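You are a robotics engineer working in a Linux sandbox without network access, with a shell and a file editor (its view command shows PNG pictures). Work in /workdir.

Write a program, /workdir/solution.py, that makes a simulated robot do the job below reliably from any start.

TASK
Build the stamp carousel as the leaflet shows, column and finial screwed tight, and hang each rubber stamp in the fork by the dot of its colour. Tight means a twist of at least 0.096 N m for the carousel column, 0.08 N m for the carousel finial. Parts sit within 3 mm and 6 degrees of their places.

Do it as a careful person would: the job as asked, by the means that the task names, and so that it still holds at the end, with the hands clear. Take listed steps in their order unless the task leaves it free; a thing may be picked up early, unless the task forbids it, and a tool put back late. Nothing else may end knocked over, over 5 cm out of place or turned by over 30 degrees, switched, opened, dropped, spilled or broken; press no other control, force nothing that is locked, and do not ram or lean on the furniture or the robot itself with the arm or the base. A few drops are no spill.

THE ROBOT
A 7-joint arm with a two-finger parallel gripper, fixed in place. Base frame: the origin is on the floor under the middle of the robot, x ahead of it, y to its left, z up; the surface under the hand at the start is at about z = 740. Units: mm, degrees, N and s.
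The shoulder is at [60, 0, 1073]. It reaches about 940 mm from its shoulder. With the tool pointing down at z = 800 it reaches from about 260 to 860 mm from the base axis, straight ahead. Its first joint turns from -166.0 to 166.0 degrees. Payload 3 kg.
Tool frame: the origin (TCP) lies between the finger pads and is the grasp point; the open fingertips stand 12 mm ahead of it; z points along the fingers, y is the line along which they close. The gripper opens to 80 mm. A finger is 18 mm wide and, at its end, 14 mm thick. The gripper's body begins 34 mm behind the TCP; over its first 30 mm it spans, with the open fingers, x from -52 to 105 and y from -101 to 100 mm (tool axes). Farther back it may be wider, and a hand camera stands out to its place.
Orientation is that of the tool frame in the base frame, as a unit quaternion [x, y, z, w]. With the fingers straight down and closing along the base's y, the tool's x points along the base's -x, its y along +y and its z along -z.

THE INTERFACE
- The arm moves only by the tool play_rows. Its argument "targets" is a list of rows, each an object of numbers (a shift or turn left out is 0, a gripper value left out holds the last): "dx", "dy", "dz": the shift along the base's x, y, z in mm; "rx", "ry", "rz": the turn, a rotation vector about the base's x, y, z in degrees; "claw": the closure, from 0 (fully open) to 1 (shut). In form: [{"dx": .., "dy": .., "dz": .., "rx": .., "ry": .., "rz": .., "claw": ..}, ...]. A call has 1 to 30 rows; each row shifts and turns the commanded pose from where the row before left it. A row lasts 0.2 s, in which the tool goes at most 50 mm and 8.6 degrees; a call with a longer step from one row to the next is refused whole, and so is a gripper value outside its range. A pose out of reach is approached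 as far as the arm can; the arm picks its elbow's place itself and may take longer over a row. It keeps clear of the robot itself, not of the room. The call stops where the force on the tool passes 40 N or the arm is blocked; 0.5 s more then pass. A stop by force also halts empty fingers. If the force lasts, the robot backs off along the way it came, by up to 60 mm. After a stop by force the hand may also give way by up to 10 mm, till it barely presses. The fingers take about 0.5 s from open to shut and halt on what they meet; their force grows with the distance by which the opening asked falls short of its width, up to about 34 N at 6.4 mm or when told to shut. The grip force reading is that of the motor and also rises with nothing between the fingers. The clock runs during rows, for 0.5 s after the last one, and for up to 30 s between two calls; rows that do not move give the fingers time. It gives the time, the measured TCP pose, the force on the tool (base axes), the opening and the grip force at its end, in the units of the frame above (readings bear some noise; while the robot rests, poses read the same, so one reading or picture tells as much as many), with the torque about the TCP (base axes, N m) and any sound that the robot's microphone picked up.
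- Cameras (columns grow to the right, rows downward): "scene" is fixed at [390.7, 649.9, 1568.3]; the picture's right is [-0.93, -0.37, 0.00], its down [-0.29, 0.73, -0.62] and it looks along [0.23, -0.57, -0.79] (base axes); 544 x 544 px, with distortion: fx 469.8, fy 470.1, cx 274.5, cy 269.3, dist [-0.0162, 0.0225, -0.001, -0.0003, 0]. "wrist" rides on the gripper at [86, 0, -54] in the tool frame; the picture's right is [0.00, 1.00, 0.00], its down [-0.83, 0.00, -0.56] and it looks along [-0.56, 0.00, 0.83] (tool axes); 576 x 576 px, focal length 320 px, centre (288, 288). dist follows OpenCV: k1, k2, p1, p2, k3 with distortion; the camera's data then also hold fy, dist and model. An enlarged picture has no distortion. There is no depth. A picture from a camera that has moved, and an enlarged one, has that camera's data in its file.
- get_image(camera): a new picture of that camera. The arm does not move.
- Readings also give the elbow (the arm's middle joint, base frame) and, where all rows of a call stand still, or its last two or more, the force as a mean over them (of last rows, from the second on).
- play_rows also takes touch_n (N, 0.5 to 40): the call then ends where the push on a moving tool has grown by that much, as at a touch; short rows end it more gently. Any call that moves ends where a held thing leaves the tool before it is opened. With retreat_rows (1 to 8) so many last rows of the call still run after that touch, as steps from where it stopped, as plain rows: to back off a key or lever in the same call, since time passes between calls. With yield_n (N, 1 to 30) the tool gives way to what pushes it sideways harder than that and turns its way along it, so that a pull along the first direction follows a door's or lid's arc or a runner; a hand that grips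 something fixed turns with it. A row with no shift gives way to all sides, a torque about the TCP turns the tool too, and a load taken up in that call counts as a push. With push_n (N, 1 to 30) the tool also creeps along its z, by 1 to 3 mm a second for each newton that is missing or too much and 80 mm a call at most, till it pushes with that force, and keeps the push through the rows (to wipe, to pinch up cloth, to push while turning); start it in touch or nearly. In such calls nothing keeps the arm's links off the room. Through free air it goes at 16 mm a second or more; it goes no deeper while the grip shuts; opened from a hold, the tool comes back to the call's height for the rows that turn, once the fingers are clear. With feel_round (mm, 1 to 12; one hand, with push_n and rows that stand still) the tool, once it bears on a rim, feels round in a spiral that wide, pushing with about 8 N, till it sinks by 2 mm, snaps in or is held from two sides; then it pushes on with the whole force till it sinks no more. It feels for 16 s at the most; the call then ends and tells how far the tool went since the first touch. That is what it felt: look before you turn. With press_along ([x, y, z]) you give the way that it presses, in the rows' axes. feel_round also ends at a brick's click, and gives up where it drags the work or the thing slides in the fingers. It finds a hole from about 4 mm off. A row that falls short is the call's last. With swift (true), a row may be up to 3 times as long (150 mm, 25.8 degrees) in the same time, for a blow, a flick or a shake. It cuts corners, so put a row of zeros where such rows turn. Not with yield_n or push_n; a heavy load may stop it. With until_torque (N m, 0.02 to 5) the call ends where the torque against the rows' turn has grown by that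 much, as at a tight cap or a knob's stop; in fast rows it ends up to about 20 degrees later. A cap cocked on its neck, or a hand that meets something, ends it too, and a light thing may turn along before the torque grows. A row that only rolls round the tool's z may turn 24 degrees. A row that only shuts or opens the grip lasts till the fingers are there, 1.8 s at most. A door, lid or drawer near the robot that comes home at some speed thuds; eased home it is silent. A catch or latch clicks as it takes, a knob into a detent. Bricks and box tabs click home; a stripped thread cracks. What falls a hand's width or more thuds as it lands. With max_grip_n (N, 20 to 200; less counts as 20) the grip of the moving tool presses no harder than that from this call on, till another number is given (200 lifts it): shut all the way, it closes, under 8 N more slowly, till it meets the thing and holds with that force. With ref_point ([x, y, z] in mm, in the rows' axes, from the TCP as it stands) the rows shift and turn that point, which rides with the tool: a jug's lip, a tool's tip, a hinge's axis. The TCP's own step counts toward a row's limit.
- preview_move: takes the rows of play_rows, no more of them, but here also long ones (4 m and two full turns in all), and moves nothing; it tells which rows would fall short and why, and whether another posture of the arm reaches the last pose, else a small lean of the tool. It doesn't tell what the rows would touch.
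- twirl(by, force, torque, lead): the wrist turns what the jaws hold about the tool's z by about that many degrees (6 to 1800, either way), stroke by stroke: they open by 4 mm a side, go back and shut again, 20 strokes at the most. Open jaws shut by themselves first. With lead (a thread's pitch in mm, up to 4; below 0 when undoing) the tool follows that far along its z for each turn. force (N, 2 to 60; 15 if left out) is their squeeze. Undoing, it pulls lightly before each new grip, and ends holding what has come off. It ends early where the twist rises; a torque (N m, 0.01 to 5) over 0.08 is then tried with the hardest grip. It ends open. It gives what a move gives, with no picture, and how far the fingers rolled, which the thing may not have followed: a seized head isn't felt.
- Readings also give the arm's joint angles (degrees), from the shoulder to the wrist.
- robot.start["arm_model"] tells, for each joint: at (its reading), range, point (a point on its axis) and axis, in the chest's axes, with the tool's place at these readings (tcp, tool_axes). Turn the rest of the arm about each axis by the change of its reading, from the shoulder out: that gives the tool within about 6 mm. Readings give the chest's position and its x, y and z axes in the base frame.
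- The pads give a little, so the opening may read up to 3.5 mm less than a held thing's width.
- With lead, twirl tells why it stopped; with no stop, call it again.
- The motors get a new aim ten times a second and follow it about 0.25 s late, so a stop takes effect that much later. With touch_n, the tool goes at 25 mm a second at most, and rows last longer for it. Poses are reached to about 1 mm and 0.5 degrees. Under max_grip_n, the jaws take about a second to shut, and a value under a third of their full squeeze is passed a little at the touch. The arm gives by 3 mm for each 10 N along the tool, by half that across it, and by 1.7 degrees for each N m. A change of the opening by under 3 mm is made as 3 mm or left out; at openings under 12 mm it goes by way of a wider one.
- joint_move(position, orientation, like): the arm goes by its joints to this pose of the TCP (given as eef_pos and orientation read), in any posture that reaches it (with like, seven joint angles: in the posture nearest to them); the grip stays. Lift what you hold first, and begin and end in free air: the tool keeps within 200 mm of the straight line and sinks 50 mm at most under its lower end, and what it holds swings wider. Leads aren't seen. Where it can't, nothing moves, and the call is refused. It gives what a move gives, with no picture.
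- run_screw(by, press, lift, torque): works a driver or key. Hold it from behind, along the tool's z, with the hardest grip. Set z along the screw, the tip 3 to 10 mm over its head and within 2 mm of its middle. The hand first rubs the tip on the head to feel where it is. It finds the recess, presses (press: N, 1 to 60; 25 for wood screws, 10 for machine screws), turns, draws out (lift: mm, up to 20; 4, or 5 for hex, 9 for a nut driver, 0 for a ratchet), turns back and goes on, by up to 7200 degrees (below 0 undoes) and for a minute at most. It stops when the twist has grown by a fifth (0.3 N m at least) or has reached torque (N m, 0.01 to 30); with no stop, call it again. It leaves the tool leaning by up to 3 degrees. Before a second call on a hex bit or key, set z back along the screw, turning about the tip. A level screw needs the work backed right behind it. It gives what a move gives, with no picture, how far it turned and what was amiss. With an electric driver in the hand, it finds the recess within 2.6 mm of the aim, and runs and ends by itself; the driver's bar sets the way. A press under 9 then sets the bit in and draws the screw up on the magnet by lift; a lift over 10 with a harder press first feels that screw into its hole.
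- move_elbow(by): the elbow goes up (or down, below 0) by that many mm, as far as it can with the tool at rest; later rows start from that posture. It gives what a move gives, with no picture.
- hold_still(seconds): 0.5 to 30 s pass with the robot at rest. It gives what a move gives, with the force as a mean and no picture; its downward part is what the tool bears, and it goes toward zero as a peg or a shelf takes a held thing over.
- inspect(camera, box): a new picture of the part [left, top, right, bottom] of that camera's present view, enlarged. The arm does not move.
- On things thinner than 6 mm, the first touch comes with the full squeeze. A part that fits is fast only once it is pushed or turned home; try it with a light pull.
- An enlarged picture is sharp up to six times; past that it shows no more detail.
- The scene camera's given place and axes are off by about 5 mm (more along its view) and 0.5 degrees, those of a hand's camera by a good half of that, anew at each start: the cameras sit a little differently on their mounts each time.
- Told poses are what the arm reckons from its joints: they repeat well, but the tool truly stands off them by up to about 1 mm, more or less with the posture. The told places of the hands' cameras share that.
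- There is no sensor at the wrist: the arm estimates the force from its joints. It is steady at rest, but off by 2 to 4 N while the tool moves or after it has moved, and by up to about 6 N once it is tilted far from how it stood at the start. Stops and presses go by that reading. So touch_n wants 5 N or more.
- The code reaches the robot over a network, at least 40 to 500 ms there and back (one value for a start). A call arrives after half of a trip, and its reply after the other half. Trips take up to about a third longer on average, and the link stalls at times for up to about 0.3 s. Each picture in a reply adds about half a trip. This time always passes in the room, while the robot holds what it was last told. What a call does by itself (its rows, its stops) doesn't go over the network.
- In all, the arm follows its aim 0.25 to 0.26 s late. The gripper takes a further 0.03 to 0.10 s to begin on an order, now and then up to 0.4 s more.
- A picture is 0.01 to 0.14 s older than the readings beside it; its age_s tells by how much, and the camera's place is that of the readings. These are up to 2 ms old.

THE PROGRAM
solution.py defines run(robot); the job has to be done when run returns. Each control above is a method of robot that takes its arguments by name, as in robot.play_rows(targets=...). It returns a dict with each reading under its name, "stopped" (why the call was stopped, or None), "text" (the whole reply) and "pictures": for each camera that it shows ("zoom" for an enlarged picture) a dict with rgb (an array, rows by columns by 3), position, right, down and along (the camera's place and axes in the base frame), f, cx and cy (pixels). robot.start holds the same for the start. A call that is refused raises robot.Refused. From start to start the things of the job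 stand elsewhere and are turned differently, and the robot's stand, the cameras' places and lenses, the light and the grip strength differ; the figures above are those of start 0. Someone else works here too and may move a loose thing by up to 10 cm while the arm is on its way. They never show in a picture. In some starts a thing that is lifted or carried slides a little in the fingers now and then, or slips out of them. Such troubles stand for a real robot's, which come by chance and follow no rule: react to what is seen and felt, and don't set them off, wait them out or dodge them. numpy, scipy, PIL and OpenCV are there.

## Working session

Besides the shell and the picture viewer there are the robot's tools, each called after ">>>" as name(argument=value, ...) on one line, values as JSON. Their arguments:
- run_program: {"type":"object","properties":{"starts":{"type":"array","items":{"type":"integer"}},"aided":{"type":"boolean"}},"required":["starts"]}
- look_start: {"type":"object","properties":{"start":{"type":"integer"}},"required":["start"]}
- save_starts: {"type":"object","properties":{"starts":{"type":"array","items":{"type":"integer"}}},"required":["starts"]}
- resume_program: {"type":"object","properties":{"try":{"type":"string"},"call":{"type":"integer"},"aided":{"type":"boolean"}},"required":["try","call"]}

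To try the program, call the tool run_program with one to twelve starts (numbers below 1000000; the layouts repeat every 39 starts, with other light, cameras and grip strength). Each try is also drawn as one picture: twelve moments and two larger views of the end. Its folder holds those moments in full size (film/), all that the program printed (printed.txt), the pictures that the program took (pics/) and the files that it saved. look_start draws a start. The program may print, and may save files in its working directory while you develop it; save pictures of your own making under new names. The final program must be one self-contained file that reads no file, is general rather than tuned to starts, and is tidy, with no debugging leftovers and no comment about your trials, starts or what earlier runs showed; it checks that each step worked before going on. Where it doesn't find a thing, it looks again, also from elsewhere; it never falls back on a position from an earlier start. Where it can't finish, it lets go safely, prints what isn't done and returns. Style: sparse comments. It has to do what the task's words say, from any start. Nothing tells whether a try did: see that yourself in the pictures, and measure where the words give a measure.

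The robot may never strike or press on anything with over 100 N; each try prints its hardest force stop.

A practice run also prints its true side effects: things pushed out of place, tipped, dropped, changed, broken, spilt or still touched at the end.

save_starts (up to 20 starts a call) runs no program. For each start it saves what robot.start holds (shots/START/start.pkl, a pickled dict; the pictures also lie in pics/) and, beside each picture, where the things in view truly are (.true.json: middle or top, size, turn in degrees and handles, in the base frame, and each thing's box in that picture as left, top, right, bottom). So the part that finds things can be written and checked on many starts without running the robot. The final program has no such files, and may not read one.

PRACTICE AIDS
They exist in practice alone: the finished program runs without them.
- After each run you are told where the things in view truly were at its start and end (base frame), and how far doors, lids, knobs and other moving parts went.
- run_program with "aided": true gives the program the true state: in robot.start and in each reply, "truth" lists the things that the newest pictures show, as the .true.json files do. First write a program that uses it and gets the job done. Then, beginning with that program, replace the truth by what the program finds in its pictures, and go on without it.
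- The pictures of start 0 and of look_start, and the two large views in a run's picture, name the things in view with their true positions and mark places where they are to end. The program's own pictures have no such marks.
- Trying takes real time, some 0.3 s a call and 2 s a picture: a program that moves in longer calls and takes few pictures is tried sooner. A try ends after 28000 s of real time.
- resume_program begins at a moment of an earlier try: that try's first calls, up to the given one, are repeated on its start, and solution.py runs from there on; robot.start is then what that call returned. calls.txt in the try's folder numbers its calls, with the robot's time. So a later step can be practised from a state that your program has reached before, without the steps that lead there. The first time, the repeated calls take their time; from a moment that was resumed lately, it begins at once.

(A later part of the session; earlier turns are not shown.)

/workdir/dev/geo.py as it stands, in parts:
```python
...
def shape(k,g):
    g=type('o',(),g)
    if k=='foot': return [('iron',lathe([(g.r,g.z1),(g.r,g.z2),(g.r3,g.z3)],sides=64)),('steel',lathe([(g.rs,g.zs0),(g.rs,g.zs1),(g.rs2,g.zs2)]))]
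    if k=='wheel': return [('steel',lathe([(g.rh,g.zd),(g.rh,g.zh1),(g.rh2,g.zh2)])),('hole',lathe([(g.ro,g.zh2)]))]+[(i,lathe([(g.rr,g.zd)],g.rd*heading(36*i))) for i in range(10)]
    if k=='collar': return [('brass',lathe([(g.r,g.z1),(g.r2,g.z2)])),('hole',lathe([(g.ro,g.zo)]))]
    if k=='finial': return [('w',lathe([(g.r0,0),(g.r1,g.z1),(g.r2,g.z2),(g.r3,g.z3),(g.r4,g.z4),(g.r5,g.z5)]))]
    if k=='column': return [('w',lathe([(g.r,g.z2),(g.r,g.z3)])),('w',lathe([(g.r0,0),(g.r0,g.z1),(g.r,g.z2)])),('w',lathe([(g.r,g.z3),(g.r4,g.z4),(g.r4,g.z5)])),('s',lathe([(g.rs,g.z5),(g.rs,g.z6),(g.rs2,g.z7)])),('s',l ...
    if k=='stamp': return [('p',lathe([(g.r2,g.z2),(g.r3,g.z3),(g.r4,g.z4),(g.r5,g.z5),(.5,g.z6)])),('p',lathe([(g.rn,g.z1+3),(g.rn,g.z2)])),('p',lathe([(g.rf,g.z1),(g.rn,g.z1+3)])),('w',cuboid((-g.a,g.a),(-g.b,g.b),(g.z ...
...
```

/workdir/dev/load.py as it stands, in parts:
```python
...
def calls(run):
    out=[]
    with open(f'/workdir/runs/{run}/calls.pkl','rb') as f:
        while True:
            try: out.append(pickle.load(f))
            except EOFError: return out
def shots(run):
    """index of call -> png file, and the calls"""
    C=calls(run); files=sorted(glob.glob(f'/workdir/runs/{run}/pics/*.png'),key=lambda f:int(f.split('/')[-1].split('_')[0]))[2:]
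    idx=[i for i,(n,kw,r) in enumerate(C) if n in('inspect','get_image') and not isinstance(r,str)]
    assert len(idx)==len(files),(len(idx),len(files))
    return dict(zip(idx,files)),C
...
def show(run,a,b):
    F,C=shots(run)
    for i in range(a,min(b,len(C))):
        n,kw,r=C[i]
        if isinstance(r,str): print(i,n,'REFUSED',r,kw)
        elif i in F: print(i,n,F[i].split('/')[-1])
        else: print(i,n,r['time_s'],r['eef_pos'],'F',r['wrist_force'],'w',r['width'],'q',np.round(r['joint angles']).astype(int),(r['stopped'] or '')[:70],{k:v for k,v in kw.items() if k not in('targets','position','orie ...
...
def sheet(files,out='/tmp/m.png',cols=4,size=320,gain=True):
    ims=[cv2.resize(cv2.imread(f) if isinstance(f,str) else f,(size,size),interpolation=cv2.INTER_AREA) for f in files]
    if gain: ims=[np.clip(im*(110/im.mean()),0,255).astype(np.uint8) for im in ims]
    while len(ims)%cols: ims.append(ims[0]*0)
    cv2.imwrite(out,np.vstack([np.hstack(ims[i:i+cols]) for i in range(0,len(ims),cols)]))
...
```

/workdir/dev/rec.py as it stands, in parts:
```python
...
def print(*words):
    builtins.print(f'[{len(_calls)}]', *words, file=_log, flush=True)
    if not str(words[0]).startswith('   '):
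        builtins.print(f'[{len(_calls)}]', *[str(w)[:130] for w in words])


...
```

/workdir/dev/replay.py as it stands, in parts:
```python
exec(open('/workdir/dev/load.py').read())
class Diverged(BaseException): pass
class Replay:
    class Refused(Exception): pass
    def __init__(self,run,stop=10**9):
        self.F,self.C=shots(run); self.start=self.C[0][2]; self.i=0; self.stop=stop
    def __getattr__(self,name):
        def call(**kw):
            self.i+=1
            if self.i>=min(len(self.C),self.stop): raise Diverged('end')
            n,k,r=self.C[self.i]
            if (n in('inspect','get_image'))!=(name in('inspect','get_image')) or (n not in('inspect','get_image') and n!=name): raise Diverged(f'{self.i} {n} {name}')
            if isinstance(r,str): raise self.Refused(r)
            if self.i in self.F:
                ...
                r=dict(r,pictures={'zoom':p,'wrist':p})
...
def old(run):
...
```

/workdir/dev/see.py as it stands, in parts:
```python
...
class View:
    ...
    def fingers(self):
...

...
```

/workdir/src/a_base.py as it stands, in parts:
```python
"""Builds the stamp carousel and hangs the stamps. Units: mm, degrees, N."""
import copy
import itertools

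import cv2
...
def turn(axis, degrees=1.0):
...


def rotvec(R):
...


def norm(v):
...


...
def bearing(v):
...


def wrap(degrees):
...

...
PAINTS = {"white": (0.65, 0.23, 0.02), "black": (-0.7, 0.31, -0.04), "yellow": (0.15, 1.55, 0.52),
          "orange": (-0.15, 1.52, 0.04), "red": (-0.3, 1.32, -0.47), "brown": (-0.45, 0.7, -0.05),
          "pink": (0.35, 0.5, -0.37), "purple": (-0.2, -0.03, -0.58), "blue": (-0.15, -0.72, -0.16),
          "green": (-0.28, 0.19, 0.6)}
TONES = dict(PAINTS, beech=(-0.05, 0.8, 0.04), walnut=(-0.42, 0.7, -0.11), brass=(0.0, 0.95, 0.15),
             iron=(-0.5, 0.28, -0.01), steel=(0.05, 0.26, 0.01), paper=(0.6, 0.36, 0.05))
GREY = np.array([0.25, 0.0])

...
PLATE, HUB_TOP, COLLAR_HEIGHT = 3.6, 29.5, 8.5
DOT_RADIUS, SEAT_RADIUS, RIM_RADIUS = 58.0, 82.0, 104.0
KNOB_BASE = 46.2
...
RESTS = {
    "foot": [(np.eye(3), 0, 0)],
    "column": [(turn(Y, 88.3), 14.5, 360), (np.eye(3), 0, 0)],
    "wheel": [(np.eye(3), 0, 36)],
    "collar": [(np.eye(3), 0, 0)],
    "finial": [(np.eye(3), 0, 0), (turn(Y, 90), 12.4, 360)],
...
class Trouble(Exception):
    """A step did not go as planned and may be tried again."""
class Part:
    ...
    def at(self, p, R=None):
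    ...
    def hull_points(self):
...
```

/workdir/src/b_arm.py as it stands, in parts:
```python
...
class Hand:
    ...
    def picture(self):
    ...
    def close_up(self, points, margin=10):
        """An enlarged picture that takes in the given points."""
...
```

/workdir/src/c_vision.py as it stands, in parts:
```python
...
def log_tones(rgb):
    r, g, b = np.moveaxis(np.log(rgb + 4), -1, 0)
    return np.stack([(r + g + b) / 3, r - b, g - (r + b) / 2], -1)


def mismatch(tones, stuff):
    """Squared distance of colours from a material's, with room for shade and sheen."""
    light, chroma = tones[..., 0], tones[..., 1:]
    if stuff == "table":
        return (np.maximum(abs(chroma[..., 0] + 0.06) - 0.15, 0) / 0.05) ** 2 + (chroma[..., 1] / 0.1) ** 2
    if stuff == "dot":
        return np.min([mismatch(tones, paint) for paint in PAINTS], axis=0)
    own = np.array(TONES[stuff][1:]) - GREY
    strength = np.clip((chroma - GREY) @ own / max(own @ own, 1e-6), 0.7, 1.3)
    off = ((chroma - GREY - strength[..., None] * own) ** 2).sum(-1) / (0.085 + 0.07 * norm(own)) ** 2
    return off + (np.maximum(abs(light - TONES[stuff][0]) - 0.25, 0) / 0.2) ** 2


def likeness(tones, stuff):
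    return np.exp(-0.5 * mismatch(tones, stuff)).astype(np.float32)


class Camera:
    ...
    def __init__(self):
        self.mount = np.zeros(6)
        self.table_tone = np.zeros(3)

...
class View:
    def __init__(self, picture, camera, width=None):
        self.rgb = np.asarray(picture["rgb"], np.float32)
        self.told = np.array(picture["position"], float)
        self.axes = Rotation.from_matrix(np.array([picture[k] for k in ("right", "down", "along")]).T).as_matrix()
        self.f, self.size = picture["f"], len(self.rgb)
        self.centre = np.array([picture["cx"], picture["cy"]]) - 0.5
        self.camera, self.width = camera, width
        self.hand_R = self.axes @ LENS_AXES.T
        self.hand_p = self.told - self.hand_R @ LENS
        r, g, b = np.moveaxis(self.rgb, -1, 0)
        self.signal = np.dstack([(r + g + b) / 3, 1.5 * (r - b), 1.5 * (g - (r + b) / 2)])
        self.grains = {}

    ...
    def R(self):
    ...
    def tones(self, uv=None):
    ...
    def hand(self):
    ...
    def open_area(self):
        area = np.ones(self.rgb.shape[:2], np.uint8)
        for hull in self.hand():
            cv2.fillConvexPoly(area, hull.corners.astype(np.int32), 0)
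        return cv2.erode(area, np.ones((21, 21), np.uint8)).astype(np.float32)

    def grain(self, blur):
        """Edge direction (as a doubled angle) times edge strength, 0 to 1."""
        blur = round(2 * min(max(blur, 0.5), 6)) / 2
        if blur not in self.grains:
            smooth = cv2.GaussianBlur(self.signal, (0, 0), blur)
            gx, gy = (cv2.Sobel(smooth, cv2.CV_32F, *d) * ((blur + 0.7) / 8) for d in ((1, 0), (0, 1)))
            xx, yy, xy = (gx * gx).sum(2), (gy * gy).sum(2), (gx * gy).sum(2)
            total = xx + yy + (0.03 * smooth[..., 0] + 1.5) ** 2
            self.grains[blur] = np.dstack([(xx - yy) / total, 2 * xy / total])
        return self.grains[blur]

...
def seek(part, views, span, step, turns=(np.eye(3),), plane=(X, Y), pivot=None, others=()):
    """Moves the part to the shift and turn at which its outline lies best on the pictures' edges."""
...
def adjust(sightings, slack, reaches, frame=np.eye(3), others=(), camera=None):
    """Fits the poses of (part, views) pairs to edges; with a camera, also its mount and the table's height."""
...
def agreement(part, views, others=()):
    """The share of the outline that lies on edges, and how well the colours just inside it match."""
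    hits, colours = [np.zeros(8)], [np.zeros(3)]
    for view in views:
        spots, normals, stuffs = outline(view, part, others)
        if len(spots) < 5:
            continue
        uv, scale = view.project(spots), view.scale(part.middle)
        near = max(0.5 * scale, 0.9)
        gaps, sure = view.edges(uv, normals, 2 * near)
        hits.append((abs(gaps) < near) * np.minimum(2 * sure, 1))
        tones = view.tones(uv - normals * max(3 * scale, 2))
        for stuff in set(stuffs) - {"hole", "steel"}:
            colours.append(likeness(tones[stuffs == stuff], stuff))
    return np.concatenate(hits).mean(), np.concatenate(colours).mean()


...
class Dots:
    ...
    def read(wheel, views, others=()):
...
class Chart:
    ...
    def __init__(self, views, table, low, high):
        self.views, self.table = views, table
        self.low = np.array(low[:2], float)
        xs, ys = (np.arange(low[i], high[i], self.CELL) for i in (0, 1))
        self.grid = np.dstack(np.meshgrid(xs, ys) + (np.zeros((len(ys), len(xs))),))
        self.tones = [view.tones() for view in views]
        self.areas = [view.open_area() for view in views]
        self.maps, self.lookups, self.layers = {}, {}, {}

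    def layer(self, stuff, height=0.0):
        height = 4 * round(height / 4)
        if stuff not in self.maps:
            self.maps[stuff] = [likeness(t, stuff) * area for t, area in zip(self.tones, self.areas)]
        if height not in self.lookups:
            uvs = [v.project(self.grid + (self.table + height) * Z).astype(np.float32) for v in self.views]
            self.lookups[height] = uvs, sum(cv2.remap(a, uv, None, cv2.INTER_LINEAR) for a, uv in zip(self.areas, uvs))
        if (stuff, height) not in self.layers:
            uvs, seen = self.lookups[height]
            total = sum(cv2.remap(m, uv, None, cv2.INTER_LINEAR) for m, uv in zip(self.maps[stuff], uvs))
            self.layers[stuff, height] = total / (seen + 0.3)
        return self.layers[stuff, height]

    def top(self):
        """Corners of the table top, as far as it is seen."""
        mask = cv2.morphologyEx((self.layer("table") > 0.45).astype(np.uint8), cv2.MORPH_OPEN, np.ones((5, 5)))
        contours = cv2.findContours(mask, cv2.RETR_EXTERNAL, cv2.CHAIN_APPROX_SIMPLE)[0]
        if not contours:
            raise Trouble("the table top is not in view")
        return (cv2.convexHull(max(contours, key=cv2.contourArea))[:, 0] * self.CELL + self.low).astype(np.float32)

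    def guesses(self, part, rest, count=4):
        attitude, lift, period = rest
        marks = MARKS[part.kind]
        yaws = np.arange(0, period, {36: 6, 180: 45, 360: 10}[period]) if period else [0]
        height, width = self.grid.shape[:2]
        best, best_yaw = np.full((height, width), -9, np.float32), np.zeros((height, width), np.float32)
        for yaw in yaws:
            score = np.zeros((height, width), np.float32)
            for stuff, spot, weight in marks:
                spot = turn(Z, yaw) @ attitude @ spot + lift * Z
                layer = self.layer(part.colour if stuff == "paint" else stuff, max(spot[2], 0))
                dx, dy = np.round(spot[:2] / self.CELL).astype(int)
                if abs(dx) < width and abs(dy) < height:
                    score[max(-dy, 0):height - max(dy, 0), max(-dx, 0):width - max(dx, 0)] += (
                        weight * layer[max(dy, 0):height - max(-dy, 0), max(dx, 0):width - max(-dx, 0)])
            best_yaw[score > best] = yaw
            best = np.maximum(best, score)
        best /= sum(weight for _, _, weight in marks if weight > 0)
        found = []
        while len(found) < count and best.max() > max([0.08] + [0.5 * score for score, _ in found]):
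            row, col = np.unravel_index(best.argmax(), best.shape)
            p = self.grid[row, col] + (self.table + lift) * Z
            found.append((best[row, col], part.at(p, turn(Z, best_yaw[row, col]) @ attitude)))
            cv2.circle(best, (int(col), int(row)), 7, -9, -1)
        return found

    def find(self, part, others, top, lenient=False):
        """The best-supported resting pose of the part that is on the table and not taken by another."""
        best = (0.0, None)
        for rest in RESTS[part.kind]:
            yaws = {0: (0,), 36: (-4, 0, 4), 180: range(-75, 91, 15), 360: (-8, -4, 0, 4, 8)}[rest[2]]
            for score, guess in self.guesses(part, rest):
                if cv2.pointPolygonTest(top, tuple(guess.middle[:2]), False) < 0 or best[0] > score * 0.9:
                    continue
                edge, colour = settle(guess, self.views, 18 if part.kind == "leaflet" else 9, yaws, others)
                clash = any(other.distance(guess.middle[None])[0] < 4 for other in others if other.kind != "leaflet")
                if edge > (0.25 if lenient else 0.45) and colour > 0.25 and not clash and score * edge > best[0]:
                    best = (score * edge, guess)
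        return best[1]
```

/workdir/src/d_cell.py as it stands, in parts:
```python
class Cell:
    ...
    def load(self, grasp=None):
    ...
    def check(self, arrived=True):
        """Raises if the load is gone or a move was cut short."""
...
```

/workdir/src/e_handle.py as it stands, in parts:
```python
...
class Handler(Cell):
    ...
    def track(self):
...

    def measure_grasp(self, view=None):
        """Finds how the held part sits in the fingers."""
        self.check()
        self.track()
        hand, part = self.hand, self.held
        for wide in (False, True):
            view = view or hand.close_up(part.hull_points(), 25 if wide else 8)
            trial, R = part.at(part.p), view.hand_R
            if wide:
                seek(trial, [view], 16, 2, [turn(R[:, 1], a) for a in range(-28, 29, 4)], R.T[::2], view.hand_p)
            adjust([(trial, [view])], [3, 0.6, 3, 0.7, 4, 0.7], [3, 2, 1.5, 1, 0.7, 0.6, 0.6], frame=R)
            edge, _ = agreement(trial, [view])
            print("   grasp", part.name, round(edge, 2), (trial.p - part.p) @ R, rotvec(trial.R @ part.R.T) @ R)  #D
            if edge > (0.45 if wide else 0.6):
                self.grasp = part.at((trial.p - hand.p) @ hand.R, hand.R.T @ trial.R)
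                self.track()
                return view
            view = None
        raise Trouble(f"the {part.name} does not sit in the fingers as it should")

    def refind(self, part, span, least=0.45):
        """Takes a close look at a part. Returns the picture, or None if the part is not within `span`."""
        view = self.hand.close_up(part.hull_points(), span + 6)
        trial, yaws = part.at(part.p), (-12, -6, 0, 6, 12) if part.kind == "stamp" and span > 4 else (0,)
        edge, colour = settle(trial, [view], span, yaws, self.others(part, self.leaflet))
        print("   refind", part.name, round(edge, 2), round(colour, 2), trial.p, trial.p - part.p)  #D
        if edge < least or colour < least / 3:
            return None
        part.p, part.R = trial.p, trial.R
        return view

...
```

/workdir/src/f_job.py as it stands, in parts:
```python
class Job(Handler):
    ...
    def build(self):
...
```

View /tmp/m.png

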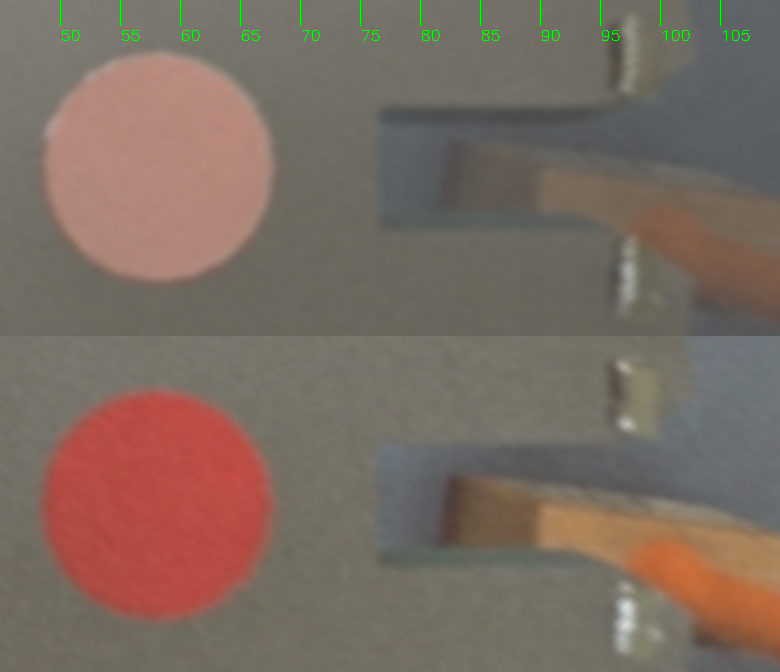

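```bash
cd /workdir; grep -h "refind" runs/015_start{17,19,20,26}/log.txt | awk '{print $3,$4,$5,$6}' | sed 's/ stamp//' | awk '{print $1,$3}' | sort -k1,1 -k2,2n | awk '{a[$1]=a[$1]" "$2} END{for(k in a) print k, a[k]}' | cut -c1-200; sed -n '/^\[1[67][0-9]\]/p' runs/015_start19/log.txt | cut -c1-200;  sed -n '/^\[1[34][0-9]\]/p' runs/015_start26/log.txt | cut -c1-200; sed -n '/^\[3[1-9][0-9]\]/p;/^\[4[0-2][0-9]\]/p' runs/015_start20/log.txt | cut -c1-200; sed -n '/^\[[345][0-9]\]/p' runs/015_start26/log.txt | cut -c1-200
python3 -c "
exec(open('/workdir/dev/load.py').read())
F,C=shots('015_start17'); G,_=shots('015_start19'); H,_=shots('015_start26'); K,_=shots('015_start20')
near=lambda F,i:[F[k] for k in F if k<=i][-2:]
sheet([F[637],F[697]]+near(G,173)+near(H,141)+near(K,324),cols=4,size=320,gain=False)
"
```

```text
orange  0.06 0.07 0.07 0.07 0.08 0.24 0.29 0.3 0.44 0.48 0.51 0.51 0.52 0.59 0.6 0.75 0.76 0.8 0.9
column  0.0 0.5 0.65 0.83 0.86 0.91 0.91 0.91 0.92 0.94
finial  0.12 0.17 0.27 0.29 0.33 0.4 0.44 0.46 0.61 0.64
wheel  0.52 0.72 0.72 0.75 0.77 0.8 0.81 0.83 0.85 0.86 0.86 0.89 0.97
purple  0.21 0.31 0.41 0.48 0.53 0.54 0.57 0.59 0.6 0.62 0.63 0.71 0.74 0.78 0.81 0.95 0.96
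brown  0.29 0.35 0.37 0.4 0.42 0.45 0.51 0.56 0.58 0.63 0.85 0.96
red  0.1 0.11 0.24 0.24 0.26 0.27 0.36 0.46 0.49 0.5 0.52 0.61 0.65 0.65 0.67 0.79 0.94
yellow  0.06 0.06 0.07 0.08 0.08 0.09 0.09 0.09 0.09 0.09 0.1 0.13 0.18 0.2 0.33 0.39 0.42 0.5 0.54 0.65 0.69 0.71 0.76 0.81 0.89 0.94
white  0.01 0.01 0.02 0.02 0.02 0.02 0.02 0.02 0.03 0.03 0.03 0.03 0.03 0.04 0.04 0.04 0.04 0.05 0.06 0.08 0.19 0.21 0.32 0.36 0.46 0.47 0.52 0.61 0.66 0.88
pink  0.03 0.03 0.04 0.06 0.07 0.2 0.3 0.41 0.49 0.49 0.63 0.68 0.68 0.81
black  0.57 0.68 0.69 0.71 0.72 0.73 0.75 0.77 0.78 0.79 0.87 0.89
green  0.1 0.17 0.26 0.27 0.3 0.44 0.52 0.59 0.63 0.64 0.65 0.71 0.77 0.78 0.81 0.86 0.87 0.93 0.93
collar  0.32 0.49 0.56 0.57 0.63 0.64 0.82 0.86 0.91 0.92 0.95
blue  0.16 0.21 0.22 0.23 0.37 0.45 0.46 0.46 0.5 0.62 0.78 0.81 0.85 0.89
[161]    fetch wheel [275.2  819.53 740.19] True {'spin': -45, 'lean': -22, 'slant': 0}
[165]    refind wheel 0.95 0.72 [274.86 819.12 740.19] [-0.34 -0.41  0.  ]
[168]    refind wheel 0.93 0.77 [275.29 819.09 740.19] [ 0.43 -0.03 -0.  ]
[172]    grasp wheel 0.2 [-0.95  0.06  1.52] [-0.36 -2.32 -0.25]
[173]    grasp wheel 0.14 [-2.92 -0.28 -5.19] [ 0.12  8.85 -0.2 ]
[173] Trying again: the wheel does not sit in the fingers as it should
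[173]    park wheel [  4.21 717.93 740.19] True
[175]    refused joint_move it found no way there; nothing moved
[132]    refind wheel 0.92 0.8 [749.52 540.15 740.4 ] [ 0.21 -0.46  0.  ]
[136]    grasp wheel 0.89 [ 0.18 -0.23 -0.02] [-0.02 -0.25  0.32]
[140]    grasp wheel 0.19 [0.64 0.24 0.4 ] [ 0.26 -0.83  0.02]
[141]    grasp wheel 0.11 [  3.65   0.2  -10.68] [ 0.07 12.04  0.04]
[141] Trying again: the wheel does not sit in the fingers as it should
[141]    park wheel [ 437.6  -296.45  740.4 ] True
[144]    grasp wheel 0.22 [ 1.71  0.5  -0.09] [ 0.22 -1.01  0.01]
[145]    grasp wheel 0.13 [ 5.76 -0.25  7.46] [  0.16 -19.55  -0.08]
[312]    grasp white stamp 0.64 [ 0.2   0.4  -0.42] [-0.03 -0.74 -0.23]
[316]    grasp white stamp 0.62 [-0.28 -0.91  0.46] [ 0.16  0.17 -0.19]
[316]    wheel 0.84 [0.18 0.19 0.07] [ 0.06 -0.11  0.06] [-0. -0.  1.]
[318]    grasp white stamp 0.64 [ 0.1   0.36 -0.29] [-0.04  0.04 -0.31]
[318]    wheel 0.85 [-0.04 -0.2  -0.06] [-0.19  0.15 -0.23] [-0.  0.  1.]
[322]    grasp white stamp 0.48 [ 0.03  0.11 -0.03] [ 0.15  0.   -0.17]
[323]    grasp white stamp 0.41 [10.13 -0.03  5.92] [ 0.1  16.41  0.03]
[324] Trying again: the white stamp does not sit in the fingers as it should
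[324]    park white stamp [341.71 284.07 739.77] True
[328]    grasp white stamp 0.65 [ 0.19  0.01 -0.04] [ 0.09  0.17 -0.22]
[336]    fetch white stamp [341.71 284.07 739.77] True {'spin': 0, 'lean': 0, 'slant': 0}
[339]    refind white stamp 0.95 0.47 [341.45 284.34 739.77] [-0.25  0.27  0.  ]
[342]    refind white stamp 0.96 0.21 [341.38 284.56 739.77] [-0.07  0.22 -0.  ]
[346]    grasp white stamp 0.81 [ 0.21  0.67 -0.3 ] [-0.98  0.23 -0.04]
[350]    grasp white stamp 0.83 [-0.43  0.36 -0.35] [-0.04 -1.38  0.14]
[350]    wheel 0.91 [-0.49  0.31  0.14] [ 0.06 -0.05  0.37] [-0.  0.  1.]
[352]    grasp white stamp 0.84 [-1.01  0.59  0.2 ] [-0.06 -0.01 -0.  ]
[352]    wheel 0.86 [-0.06 -0.06 -0.16] [ 0.08 -0.1  -0.  ] [-0. -0.  1.]
[355]    grasp white stamp 0.76 [ 0.77 -0.32 -0.19] [0.04 0.14 0.02]
[355]    wheel 0.9 [-0.06 -0.1  -0.29] [ 0.05 -0.09  0.  ] [-0. -0.  1.]
[361]    wheel 0.78 [0.42 0.23 0.21] [-0.05  0.13 -0.04] [-0. -0.  1.]
[361]    hung white stamp 0.73 0.34 [-0.43 -0.26 -0.03] [-0.21 -0.02 -0.11]
[361]    == red stamp at 1070.0
[364]    fetch red stamp [540.44   1.42 739.77] True {'spin': 30, 'lean': 0, 'slant': 0}
[367]    refind red stamp 0.96 0.67 [539.96   1.82 739.77] [-0.49  0.4  -0.  ]
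[367]    label red stamp 1.13 [-0.23  0.38  0.9 ]
[370]    refind red stamp 0.96 0.24 [540.5    1.5  739.77] [ 0.54 -0.32  0.  ]
[374]    grasp red stamp 0.94 [-0.27 -0.83  0.12] [ 0.69 -0.25 -0.03]
[376] SOUND heard thud
[376] Trying again: the red stamp slipped out of the fingers
[393]    locate red stamp [495.58 113.38 739.77] True
[393]    fetch red stamp [495.58 113.38 739.77] True None
[397]    refind red stamp 0.96 0.52 [495.3  112.81 739.77] [-0.29 -0.58 -0.  ]
[397]    label red stamp 0.88 [-0.31  0.52  0.79]
[400]    refind red stamp 0.83 0.26 [495.4  112.84 739.77] [0.1  0.03 0.  ]
[404]    grasp red stamp 0.84 [ 0.04 -0.18 -0.04] [-0.22  1.08 -0.14]
[404]    park red stamp [341.71 284.07 739.77] True
[407] Trying again: the red stamp slipped out of the fingers
[425]    locate red stamp [314.97 307.85 748.25] False
[425]    fetch red stamp [314.97 307.85 748.25] False None
[429]    refind red stamp 0.92 0.61 [315.63 307.12 748.57] [ 0.66 -0.73  0.32]
[429]    label red stamp 1.32 [-0.    0.98  0.22]
[35]    look foot 0.98 [709.69 200.28 741.16] [0.4  0.57 0.76] [0. 0. 1.]
[37]    fetch column [493.9  257.23 754.54] False {'spin': 0, 'lean': -45, 'slant': 0}
[41]    refind column 0.81 0.91 [494.6  257.2  755.44] [ 0.7  -0.03  0.9 ]
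[44]    refind column 0.02 0.0 [497.12 255.89 755.43] [ 2.53 -1.31 -0.01]
[46] Trying again: the fingers did not close on the column
[54]    look foot 0.93 [709.29 200.4  740.96] [-0.39  0.12  0.55] [0. 0. 1.]
[56]    astray column 0.02403846153846154 0.0007406003401359962
```

View /tmp/m.png

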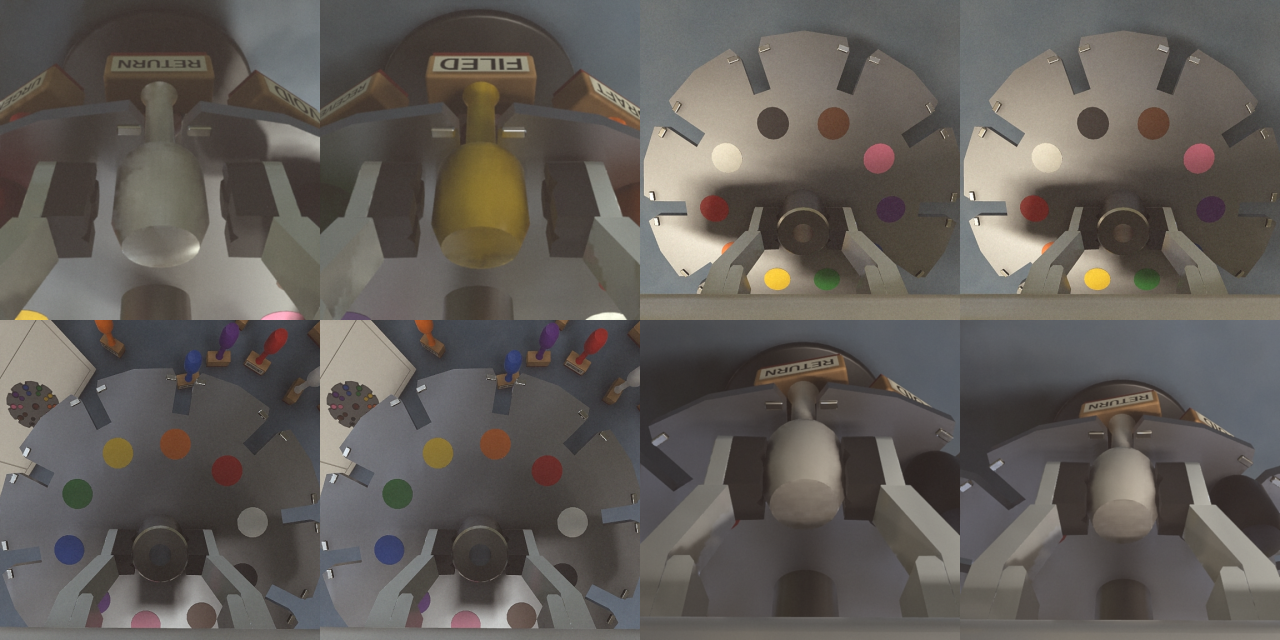

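```bash
cd /workdir; cat > /tmp/d.py <<'E'
exec(open('/workdir/dev/load.py').read())
import sys
for run in sys.argv[1:]:
  C=calls(run); print(run); prev={}
  for i,(n,kw,r) in enumerate(C):
    if isinstance(r,str): continue
    if 'eef_pos' in r: p=np.array(r['eef_pos']); R=Rotation.from_quat(r['orientation']).as_matrix(); w=r['width']; t=r['time_s']
    if n not in('inspect','get_image') :
      if 'width' in r and (w>31 or w<3): prev={}
      continue
    if w>31 or w<3: continue
    for th in r.get('truth',[]):
      d=(np.array(th['centre'])-p)@R
      if abs(d[1])<4 and norm(d)<60:
        yaw=wrap(th['yaw']-bearing(R[:,1])); k=th['name']
        if k in prev and (norm(d-prev[k][0])>2 or (abs(wrap(yaw-prev[k][1]))>2.5 and 'column' not in k)): print(' ',prev[k][3],i,k,'shift',d-prev[k][0],'yaw %.0f'%wrap(yaw-prev[k][1]),'tilt',prev[k][2],th['tilt'],'lean %.0f'%np.degrees(np.arccos(-R[2,2].clip(-1,1))))
        prev[k]=(d,yaw,th['tilt'],i)
E
python3 /tmp/d.py 015_start17 015_start19 015_start26 015_start20 014_start20 014_start26 014_start28 013_start0 013_start20 013_start37 013_start4 2>&1 | cut -c1-200; python3 -c "
exec(open('/workdir/dev/load.py').read())
show('015_start20',371,378);show('015_start20',401,409);show('015_start19',168,174)"
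```

```text
015_start17
  151 154 carousel wheel shift [  4.22  -0.57 -23.12] yaw 0 tilt 0 0 lean 12
  195 197 brass collar shift [ -0.62  -1.19 -21.5 ] yaw -0 tilt 0 0 lean 4
  197 200 carousel wheel shift [-0.33 -1.1  -7.74] yaw -0 tilt 0 0 lean 4
  197 200 brass collar shift [-0.3  -1.05 -7.74] yaw -0 tilt 0 0 lean 4
015_start19
  305 308 carousel wheel shift [  0.53  -0.47 -24.1 ] yaw -0 tilt 0 0 lean 0
  341 343 brass collar shift [  1.2   -0.68 -21.85] yaw 1 tilt 0 0 lean 3
  343 346 carousel wheel shift [-0.92  0.31 -7.65] yaw 0 tilt 0 0 lean 3
  343 346 brass collar shift [-0.87  0.38 -7.65] yaw 0 tilt 0 0 lean 3
015_start26
  136 140 carousel wheel shift [1.27 0.18 0.34] yaw -8 tilt 0 0 lean 32
  221 224 carousel wheel shift [ -0.55   0.11 -24.  ] yaw 0 tilt 0 0 lean 0
  257 259 brass collar shift [  0.54   1.07 -21.48] yaw 0 tilt 0 0 lean 3
  259 262 carousel wheel shift [ 0.48  0.22 -7.39] yaw -0 tilt 0 0 lean 3
  259 262 brass collar shift [-0.52 -0.06 -7.44] yaw -0 tilt 0 0 lean 3
015_start20
  188 191 carousel wheel shift [ 15.19  -0.07 -16.72] yaw 0 tilt 0 0 lean 44
  232 234 brass collar shift [ -0.66  -0.67 -21.6 ] yaw 0 tilt 0 0 lean 3
  234 237 carousel wheel shift [-0.09 -0.4  -8.82] yaw 0 tilt 0 0 lean 3
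  234 237 brass collar shift [-0.13 -0.37 -8.82] yaw 0 tilt 0 0 lean 3
014_start20
014_start26
014_start28
013_start0
013_start20
013_start37
013_start4
371 play_rows 1084.4 [540.1, 2.1, 801.5] F [-1.0, -0.8, -0.5] w 22.7 q [  1  20   0 140   0  20 -21]  {}
372 play_rows 1085.6 [540.0, 1.8, 807.5] F [-2.3, -3.0, -1.8] w 22.7 q [  1  19   0 141   0  20 -21]  {}
373 play_rows 1088.1 [539.7, 2.2, 877.5] F [-0.5, -2.3, -0.7] w 22.7 q [  1   8   0 142   0  30 -20]  {}
374 inspect 415_zoom.png
375 play_rows 1090.0 [539.7, 2.1, 899.1] F [-1.8, -3.6, -2.6] w 22.7 q [  1   5   0 141   0  34 -20]  {}
376 joint_move 1092.2 [495.5, 110.6, 900.0] F [0.2, 0.2, -1.3] w 0.0 q [  6   1   8 147   0  33 -54] the held thing left the tool; the commanded pose is now the measured o {}
377 joint_move 1094.5 [455.1, -192.9, 1130.5] F [-1.0, -1.3, -0.8] w 0.0 q [-25 -16  -1 126   0  78   0]  {}
401 play_rows 1131.3 [494.9, 112.5, 801.5] F [0.6, -0.8, -0.7] w 22.8 q [   6   18   10  144   82   16 -130]  {}
402 play_rows 1132.5 [494.7, 112.4, 806.8] F [0.5, 0.1, -3.4] w 22.8 q [   6   17   10  145   81   16 -128]  {}
403 play_rows 1134.9 [494.3, 111.8, 877.4] F [0.4, -2.4, -0.1] w 22.7 q [   7    3    8  150   62   21 -109]  {}
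404 inspect 446_zoom.png
405 play_rows 1137.9 [426.2, 94.1, 899.7] F [-0.3, -3.4, -2.0] w 22.7 q [   7  -11    8  163   62   24 -108]  {}
406 joint_move 1140.3 [294.1, 234.8, 899.6] F [1.7, -1.8, -0.1] w 22.7 q [  40   -5    1  151   11   59 -167]  {}
407 play_rows 1142.5 [342.8, 284.6, 831.2] F [-0.5, -0.4, -2.2] w 0.0 q [  40   14    2  139   11   52 -167] stopped in row 7: the held thing left the tool; the commanded pose is  {}
408 play_rows 1144.3 [343.1, 284.2, 869.7] F [-1.3, -0.6, -2.3] w 0.0 q [  39    9    3  139   10   57 -166]  {}
168 get_image 197_wrist.png
169 play_rows 559.1 [274.8, 817.9, 763.1] F [-0.7, -0.1, 3.0] w 28.1 q [  74   75    2   50  -13   34 -158]  {}
170 play_rows 560.4 [274.3, 817.9, 766.8] F [-1.0, 0.8, -1.1] w 26.8 q [  74   74    2   50  -13   35 -157]  {}
171 play_rows 562.9 [275.0, 817.6, 838.9] F [0.5, 0.9, -1.6] w 26.8 q [  75   64    2   58  -11   37 -158]  {}
172 get_image 201_wrist.png
173 get_image 202_wrist.png
```

```bash
cd /tmp/w; cat > /tmp/e.py <<'E'
import resource,time,sys
exec(open('/workdir/dev/replay.py').read())
def rss(): return resource.getrusage(resource.RUSAGE_SELF).ru_maxrss//1024
run=sys.argv[1]
g={}; exec(''.join(open(f).read() for f in sorted(glob.glob('/workdir/src/*.py'))),g)
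g['print']=lambda *a:print(rss(),round(time.process_time(),1),*a)
rb=Replay(run,int(sys.argv[2])); print('before',rss()); job=g['Job'](rb)
try: job.build()
except Diverged as e: print(e)
print(rss())
E
python3 /tmp/e.py 015_start17 40 | cut -c1-150
cd /workdir; for f in runs/015_start{17,19,20,26}/log.txt; do grep -A1 -h "refind" $f | grep refind | awk '{n=$3; if($4=="stamp"){e=$5;c=$6}else{e=$4;c=$5}; i=substr($1,2)+0; print (i-p<=3?"near":"far"), n, e, c; p=i}'; done | sort -k1,1 -k3,3n | awk '{k[$1]++; if(k[$1]<=8) print}'
```

```text
before 116
333 3.2    locate leaflet [874.9  427.51 739.91] True
383 4.5    locate wheel [496.66 568.96 739.91] True
419 4.9    locate foot [644.95 360.4  739.91] True
617 6.7    locate column [365.97 372.91 753.97] False
704 7.6    locate white stamp [846.55  33.64 739.91] True
710 8.2    locate black stamp [924.79 -14.77 739.91] True
728 8.8    locate yellow stamp [570.8   80.28 739.91] True
746 9.5    locate orange stamp [723.51 139.01 739.91] True
764 10.1    locate red stamp [755.45  92.53 739.91] True
782 10.8    locate brown stamp [848.3  -33.82 739.91] True
800 11.4    locate pink stamp [659.15 -21.09 739.91] True
818 12.1    locate purple stamp [884.18 184.44 739.91] True
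837 12.7    locate blue stamp [816.67 220.8  739.91] True
855 13.4    locate green stamp [638.14 211.29 739.91] True
855 14.2    locate finial [253.73 506.37 739.91] True
875 14.4    locate collar [458.29 346.78 739.91] True
875 16.4    dots ['blue', 'purple', 'pink', 'brown', 'black', 'white', 'red', 'orange', 'yellow', 'green']
875 16.4    == column at 40.9
875 16.7    look foot 0.9 [643.57 360.39 740.43] [0.09 0.08 0.03] [-0.  0.  1.]
875 16.9    fetch column [365.11 372.42 753.83] False {'spin': 0, 'lean': -45, 'slant': 0}
875 16.9    refind column 0.86 0.91 [364.81 372.37 754.32] [-0.3  -0.04  0.49]
875 17.0    refind column 0.85 0.91 [364.8  372.38 754.54] [-0.01  0.01  0.22]
end
875
far wheel 0.33 0.72
far white 0.66 0.05
far finial 0.72 0.44
far white 0.73 0.08
far yellow 0.73 0.94
far collar 0.74 0.91
far white 0.74 0.04
far white 0.74 0.04
near column 0.02 0.0
near finial 0.73 0.27
near finial 0.79 0.17
near column 0.81 0.5
near finial 0.82 0.12
near finial 0.82 0.4
near collar 0.83 0.64
near red 0.83 0.26
```

```bash
cd /workdir; cp -r src /tmp/src_015; python3 - <<'E'
import re
def sub(f,a,b,n=1):
    s=open(f).read(); assert s.count(a)>=1,(f,a); assert n==0 or s.count(a)==n,(f,a,s.count(a)); open(f,'w').write(s.replace(a,b))
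V='src/c_vision.py'
sub(V,'''    r, g, b = np.moveaxis(np.log(rgb + 4), -1, 0)''','''    r, g, b = np.moveaxis(np.log(rgb + np.float32(4)), -1, 0)''')
sub(V,'''def mismatch(tones, stuff):
    """Squared distance of colours from a material's, with room for shade and sheen."""''','''def mismatch(tones, stuff, shade=0.0):
    """Squared distance of colours from a material's, with room for shade and sheen."""''')
sub(V,'''        return np.min([mismatch(tones, paint) for paint in PAINTS], axis=0)''','''        return functools.reduce(np.minimum, (mismatch(tones, paint, shade) for paint in PAINTS))''')
sub(V,'''    own = np.array(TONES[stuff][1:]) - GREY''','''    own = np.float32(TONES[stuff][1:]) - GREY''')
sub(V,'''    return off + (np.maximum(abs(light - TONES[stuff][0]) - 0.25, 0) / 0.2) ** 2''','''    return off + (np.maximum(abs(light - TONES[stuff][0] + shade / 2) - 0.25 - shade / 2, 0) / 0.2) ** 2''')
sub(V,'''def likeness(tones, stuff):
    return np.exp(-0.5 * mismatch(tones, stuff)).astype(np.float32)''','''def likeness(tones, stuff, shade=0.0):
    return np.exp(-0.5 * mismatch(tones, stuff, shade))''')
sub(V,'''        self.table_tone = np.zeros(3)''','''        self.table_tone = np.zeros(3, np.float32)''')
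sub(V,'''        self.rgb = np.asarray(picture["rgb"], np.float32)''','''        self.rgb = np.ascontiguousarray(picture["rgb"], np.uint8)''')
sub(V,'''        r, g, b = np.moveaxis(self.rgb, -1, 0)
        self.signal = np.dstack([(r + g + b) / 3, 1.5 * (r - b), 1.5 * (g - (r + b) / 2)])
        self.grains = {}''','''        r, g, b = np.moveaxis(np.float32(self.rgb), -1, 0)
        self.signal = np.dstack([(r + g + b) / 3, 1.5 * (r - b), 1.5 * (g - (r + b) / 2)])
        self.grains = {}''')
sub(V,'''        area = np.ones(self.rgb.shape[:2], np.uint8)
        for hull in self.hand():
            cv2.fillConvexPoly(area, hull.corners.astype(np.int32), 0)
        return cv2.erode(area, np.ones((21, 21), np.uint8)).astype(np.float32)''','''        """255 where the picture looks downward and past the hand, else 0."""
        v, u = np.ogrid[:self.size, :self.rgb.shape[1]]
        right, down, along = self.R[2]
        area = 255 * np.uint8(right * (u - self.centre[0]) + down * (v - self.centre[1]) + along * self.f < 0)
        for hull in self.hand():
            cv2.fillConvexPoly(area, hull.corners.astype(np.int32), 0)
        return cv2.erode(area, np.ones((21, 21), np.uint8))''')
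sub(V,'''            self.grains[blur] = np.dstack([(xx - yy) / total, 2 * xy / total])''','''            self.grains = {blur: np.dstack([(xx - yy) / total, 2 * xy / total])}''')
sub(V,'''likeness(tones[stuffs == stuff], stuff))''','''likeness(tones[stuffs == stuff], stuff, shade=0.6))''')
a=open(V).read(); i=a.index('        self.low = np.array(low[:2], float)'); j=a.index('    def top(self):')
a=a[:i]+'''        self.low = np.array(low[:2], float)
        self.size = tuple(int((high[i] - low[i]) / self.CELL) for i in (0, 1))
        self.areas = [view.open_area() for view in views]
        self.maps, self.layers = {}, {}

    def overlay(self, images, height):
        total = np.zeros(self.size[::-1], np.float32)
        for view, image in zip(self.views, images):
            lens = np.array([[view.f, 0, view.centre[0]], [0, view.f, view.centre[1]], [0, 0, 1]])
            plane = np.c_[self.CELL * X, self.CELL * Y, np.r_[self.low, self.table + height] - view.eye]
            total += cv2.warpPerspective(image, lens @ view.R.T @ plane, self.size,
                                         flags=cv2.INTER_LINEAR | cv2.WARP_INVERSE_MAP)
        return total / 255

    def layer(self, stuff, height=0.0):
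        height = 4 * round(height / 4)
        if (stuff, height) not in self.layers:
            if stuff not in self.maps:
                self.maps = {stuff: [np.uint8(likeness(view.tones(), stuff) * area)
                                     for view, area in zip(self.views, self.areas)], **dict([*self.maps.items()][:2])}
            self.layers[stuff, height] = self.overlay(self.maps[stuff], height) / (self.overlay(self.areas, height) + 0.3)
        return self.layers[stuff, height]

'''+a[j:]
open(V,'w').write(a)
sub(V,'''        height, width = self.grid.shape[:2]''','''        width, height = self.size''')
sub(V,'''            p = self.grid[row, col] + (self.table + lift) * Z''','''            p = np.r_[self.low + self.CELL * np.array([col, row]), self.table + lift]''')
B='src/a_base.py'
sub(B,'import copy\n','import copy\nimport functools\n')
sub(B,'GREY = np.array([0.25, 0.0])','GREY = np.float32([0.25, 0.0])')
sub(B,'58.0, 82.0, 104.0','58.0, 81.5, 104.0')
E
cd /tmp/w; python3 /tmp/e.py 015_start17 40 | cut -c1-150
```

```text
before 116
216 2.7    locate leaflet [874.9  427.51 739.91] True
221 3.9    locate wheel [496.66 568.96 739.91] True
226 4.2    locate foot [644.95 360.4  739.91] True
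232 5.6    locate column [365.97 372.91 753.97] False
243 6.5    locate white stamp [846.55  33.64 739.91] True
247 7.3    locate black stamp [924.79 -14.77 739.91] True
265 8.1    locate yellow stamp [570.8   80.28 739.91] True
274 8.9    locate orange stamp [723.51 139.01 739.91] True
274 9.6    locate red stamp [755.45  92.53 739.91] True
281 10.4    locate brown stamp [848.3  -33.82 739.91] True
299 11.3    locate pink stamp [659.15 -21.09 739.91] True
308 12.1    locate purple stamp [884.18 184.44 739.91] True
308 12.9    locate blue stamp [816.67 220.8  739.91] True
328 13.7    locate green stamp [638.14 211.29 739.91] True
340 14.7    locate finial [253.73 506.37 739.91] True
340 15.0    locate collar [458.29 346.78 739.91] True
340 17.0    dots ['blue', 'purple', 'pink', 'brown', 'black', 'white', 'red', 'orange', 'yellow', 'green']
340 17.0    == column at 40.9
340 17.3    look foot 0.9 [643.57 360.39 740.43] [0.09 0.08 0.03] [-0.  0.  1.]
340 17.5    fetch column [365.11 372.42 753.83] False {'spin': 0, 'lean': -45, 'slant': 0}
340 17.6    refind column 0.86 0.9 [364.81 372.37 754.32] [-0.3  -0.04  0.49]
340 17.7    refind column 0.85 0.91 [364.8  372.38 754.54] [-0.01  0.01  0.22]
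end
340
```

```bash
cd /workdir; cat > dev/ed.py <<'E'
def sub(f,a,b,n=1):
    s=open(f).read(); assert s.count(a)>=1,(f,a); assert n==0 or s.count(a)==n,(f,a,s.count(a)); open(f,'w').write(s.replace(a,b))
A,B,V,D,H,J=('/workdir/src/'+n+'.py' for n in ('a_base','b_arm','c_vision','d_cell','e_handle','f_job'))
E
python3 - <<'E'
exec(open('/workdir/dev/ed.py').read())
sub(V,'''                self.maps = {stuff: [np.uint8(likeness(view.tones(), stuff) * area)
                                     for view, area in zip(self.views, self.areas)], **dict([*self.maps.items()][:2])}
''','''                self.maps[stuff] = [np.uint8(likeness(v.tones(), stuff) * a) for v, a in zip(self.views, self.areas)]
''')
sub(V,'''        best = (0.0, None)
        for rest in RESTS''','''        best, self.maps, self.layers = (0.0, None), {}, {}
        for rest in RESTS''')
s=open(H).read(); i=s.index('    def measure_grasp'); j=s.index('    def refind')
s=s[:i]+'''    def measure_grasp(self, view=None):
        """Finds how the held part sits in the fingers."""
        self.check()
        self.track()
        hand, part = self.hand, self.held
        spins = [turn(part.R[:, 2], a) for a in (range(-21, 22, 3) if part.kind in ("wheel", "stamp") else (0,))]
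        view, best = view or hand.close_up(part.hull_points(), 8), (0.45, None)
        for span, tips in ((0, ()), (4, range(-12, 13, 4)), (16, range(-32, 33, 4))):
            if span > 4:
                view = hand.close_up(part.hull_points(), 25)
            trial, R = part.at(part.p), view.hand_R
            if span:
                turns = [turn(R[:, 1], tip) @ spin for tip in tips for spin in spins]
                seek(trial, [view], span, 2, turns, R.T[::2], view.hand_p)
            adjust([(trial, [view])], [3, 0.6, 3, 0.7, 4, 2], [3, 2, 1.5, 1, 0.7, 0.6, 0.6], frame=R)
            edge, _ = agreement(trial, [view])
            print("   grasp", part.name, span, round(edge, 2), (trial.p - part.p) @ R, rotvec(trial.R @ part.R.T) @ R)  #D
            if edge > best[0]:
                best = (edge + 0.03, trial)
            if best[0] > (0.63 if span else 0.8):
                break
        if best[1] is None:
            raise Trouble(f"the {part.name} does not sit in the fingers as it should")
        self.grasp = part.at((best[1].p - hand.p) @ hand.R, hand.R.T @ best[1].R)
        self.track()
        return view

'''+s[j:]
open(H,'w').write(s)
E
cat > /tmp/f.py <<'E'
# replay old code up to a call; at each measure_grasp in range run the new one on the same picture
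import sys,time
exec(open('/workdir/dev/replay.py').read())
run,a,b=sys.argv[1],int(sys.argv[2]),int(sys.argv[3])
g=old(run); g['print']=lambda *a:None
n={}; exec(''.join(open(f).read() for f in sorted(glob.glob('/workdir/src/*.py'))),n)
rb=Replay(run,b); job=g['Job'](rb)
src=open('/workdir/src/e_handle.py').read(); i=src.index('    def measure_grasp'); j=src.index('    def refind')
import textwrap
h=dict(g); h['print']=lambda *a:print(rb.i,*a); exec(textwrap.dedent(src[i:j]),h)
orig=g['Handler'].measure_grasp
def mg(self,view=None):
    if rb.i>=a:
        keep=(self.grasp,rb.i); v=view or self.hand.close_up(self.held.hull_points(),8); cu=self.hand.close_up
        self.hand.close_up=lambda *a:v
        t=time.process_time()
        try: h['measure_grasp'](self,v)
        except g['Trouble'] as e: print(e)
        print('      t %.1f'%(time.process_time()-t))
        del self.hand.close_up; self.grasp,rb.i=keep
    return orig(self,view)
g['Handler'].measure_grasp=mg
try: job.build()
except Diverged as e: print(e)
E
cd /tmp/w; python3 /tmp/e.py 015_start17 40 | tail -3 | cut -c1-150; python3 /tmp/f.py 015_start19 165 176 & python3 /tmp/f.py 015_start26 130 146; wait;  python3 /tmp/f.py 015_start20 305 330
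```

```text
232 19.4    refind column 0.85 0.91 [364.8  372.38 754.54] [-0.01  0.01  0.22]
end
232
136    grasp wheel 0 0.9 [ 0.18 -0.23 -0.02] [-0.02 -0.25  0.32]
      t 0.0
140    grasp wheel 0 0.2 [0.4  0.2  0.46] [ 0.21 -1.    0.24]
140    grasp wheel 4 0.91 [0.94 0.29 0.62] [-4.53  0.21  7.32]
      t 0.4
144    grasp wheel 0 0.23 [ 1.6   0.25 -0.08] [ 0.44 -1.12  0.58]
144    grasp wheel 4 0.93 [1.01 0.59 1.06] [-4.59  0.19  7.34]
      t 0.4
end
172    grasp wheel 0 0.2 [-0.63  0.17  1.41] [-0.44 -2.1  -0.58]
172    grasp wheel 4 0.91 [ 1.23 -0.19  1.21] [-3.24  0.1   8.27]
      t 0.4
end
312    grasp white stamp 0 0.88 [ 0.21  0.55 -0.24] [ 1.76 -0.48 -9.08]
      t 0.0
316    grasp white stamp 0 0.69 [-0.44 -0.86  0.41] [ 0.84 -0.01 -3.51]
316    grasp white stamp 4 0.93 [ 0.26 -0.91  0.58] [  2.61   0.72 -11.29]
      t 0.2
318    grasp white stamp 0 0.91 [ 0.07  0.46 -0.29] [ 1.87  0.03 -9.37]
      t 0.0
322    grasp white stamp 0 0.57 [-0.1   0.11 -0.05] [ 1.2  -0.12 -4.86]
322    grasp white stamp 4 0.6 [-1.49  0.25  1.93] [  2.12   0.33 -10.14]
      t 0.2
328    grasp white stamp 0 0.91 [0.25 0.09 0.08] [ 1.8   0.39 -8.36]
      t 0.0
end
```

```bash
cd /workdir; grep -B3 -A8 "refind wheel 0.33" runs/015_start*/log.txt | cut -c1-170; cat > /tmp/g.py <<'E'
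import sys,time,textwrap
exec(open('/workdir/dev/replay.py').read())
run=sys.argv[1]
g=old(run); g['print']=lambda *a:None
n={}; exec(''.join(open(f).read() for f in sorted(glob.glob('/workdir/src/*.py'))),n)
rb=Replay(run,int(sys.argv[2])); job=g['Job'](rb)
orig=g['agreement']; out=[]
def ag(part,views,others=()):
    a=orig(part,views,others)
    if rb.i>30 and len(views)==1 and a[0]>0.5 and job.held is None and part.kind!='wheel': out.append((round(n['agreement'](part,views,others)[1],2),round(a[1],2),part.name,rb.i))
    return a
g['agreement']=ag
try: job.build()
except Diverged as e: print(e)
for o in sorted(out)[:8]: print(*o)
E
cd /tmp/w; python3 /tmp/g.py 015_start17 700 > /tmp/o1 & python3 /tmp/g.py 015_start19 900 >/tmp/o2; wait; cat /tmp/o1 /tmp/o2
```

```text
runs/015_start19/log.txt-[220]    locate wheel None True
runs/015_start19/log.txt-[236]    locate wheel [  3.12 717.65 740.19] True
runs/015_start19/log.txt-[236]    fetch wheel [  3.12 717.65 740.19] True {'spin': -105, 'lean': 0, 'slant': 0}
runs/015_start19/log.txt:[240]    refind wheel 0.33 0.72 [  3.01 717.46 740.19] [-0.1  -0.19 -0.  ]
runs/015_start19/log.txt-[248]    realigned [1.12 1.22 1.15 0.77 0.13 0.73 1.12 1.21 1.1  1.  ]
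runs/015_start19/log.txt-[248]    locate wheel [  3.25 716.61 740.19] True
runs/015_start19/log.txt-[250]    fetch wheel [  3.25 716.61 740.19] True {'spin': 120, 'lean': 0, 'slant': 0}
runs/015_start19/log.txt-[254]    refind wheel 0.97 0.81 [  2.7  717.35 740.19] [-0.55  0.74  0.  ]
runs/015_start19/log.txt-[257]    refind wheel 0.95 0.52 [  2.23 717.36 740.19] [-0.46  0.01  0.  ]
runs/015_start19/log.txt-[261]    grasp wheel 0.94 [0.28 0.01 0.06] [-0.09  0.1   0.03]
runs/015_start19/log.txt-[264]    grasp wheel 0.93 [-0.15  0.36 -0.04] [-0.01  0.06  0.01]
runs/015_start19/log.txt-[266]    grasp wheel 0.93 [ 0.26 -0.18 -0.2 ] [ 0.01  0.02 -0.12]
end
0.23 0.08 yellow stamp 697
0.23 0.21 blue stamp 472
0.29 0.27 finial 185
0.29 0.27 green stamp 436
0.29 0.27 red stamp 327
0.3 0.23 blue stamp 679
0.31 0.17 finial 187
0.4 0.31 yellow stamp 694
0.2 0.12 finial 333
0.28 0.01 white stamp 796
0.29 0.18 yellow stamp 107
0.29 0.22 blue stamp 605
0.3 0.02 white stamp 813
0.31 0.01 white stamp 764
0.33 0.24 orange stamp 489
0.34 0.26 green stamp 553
```

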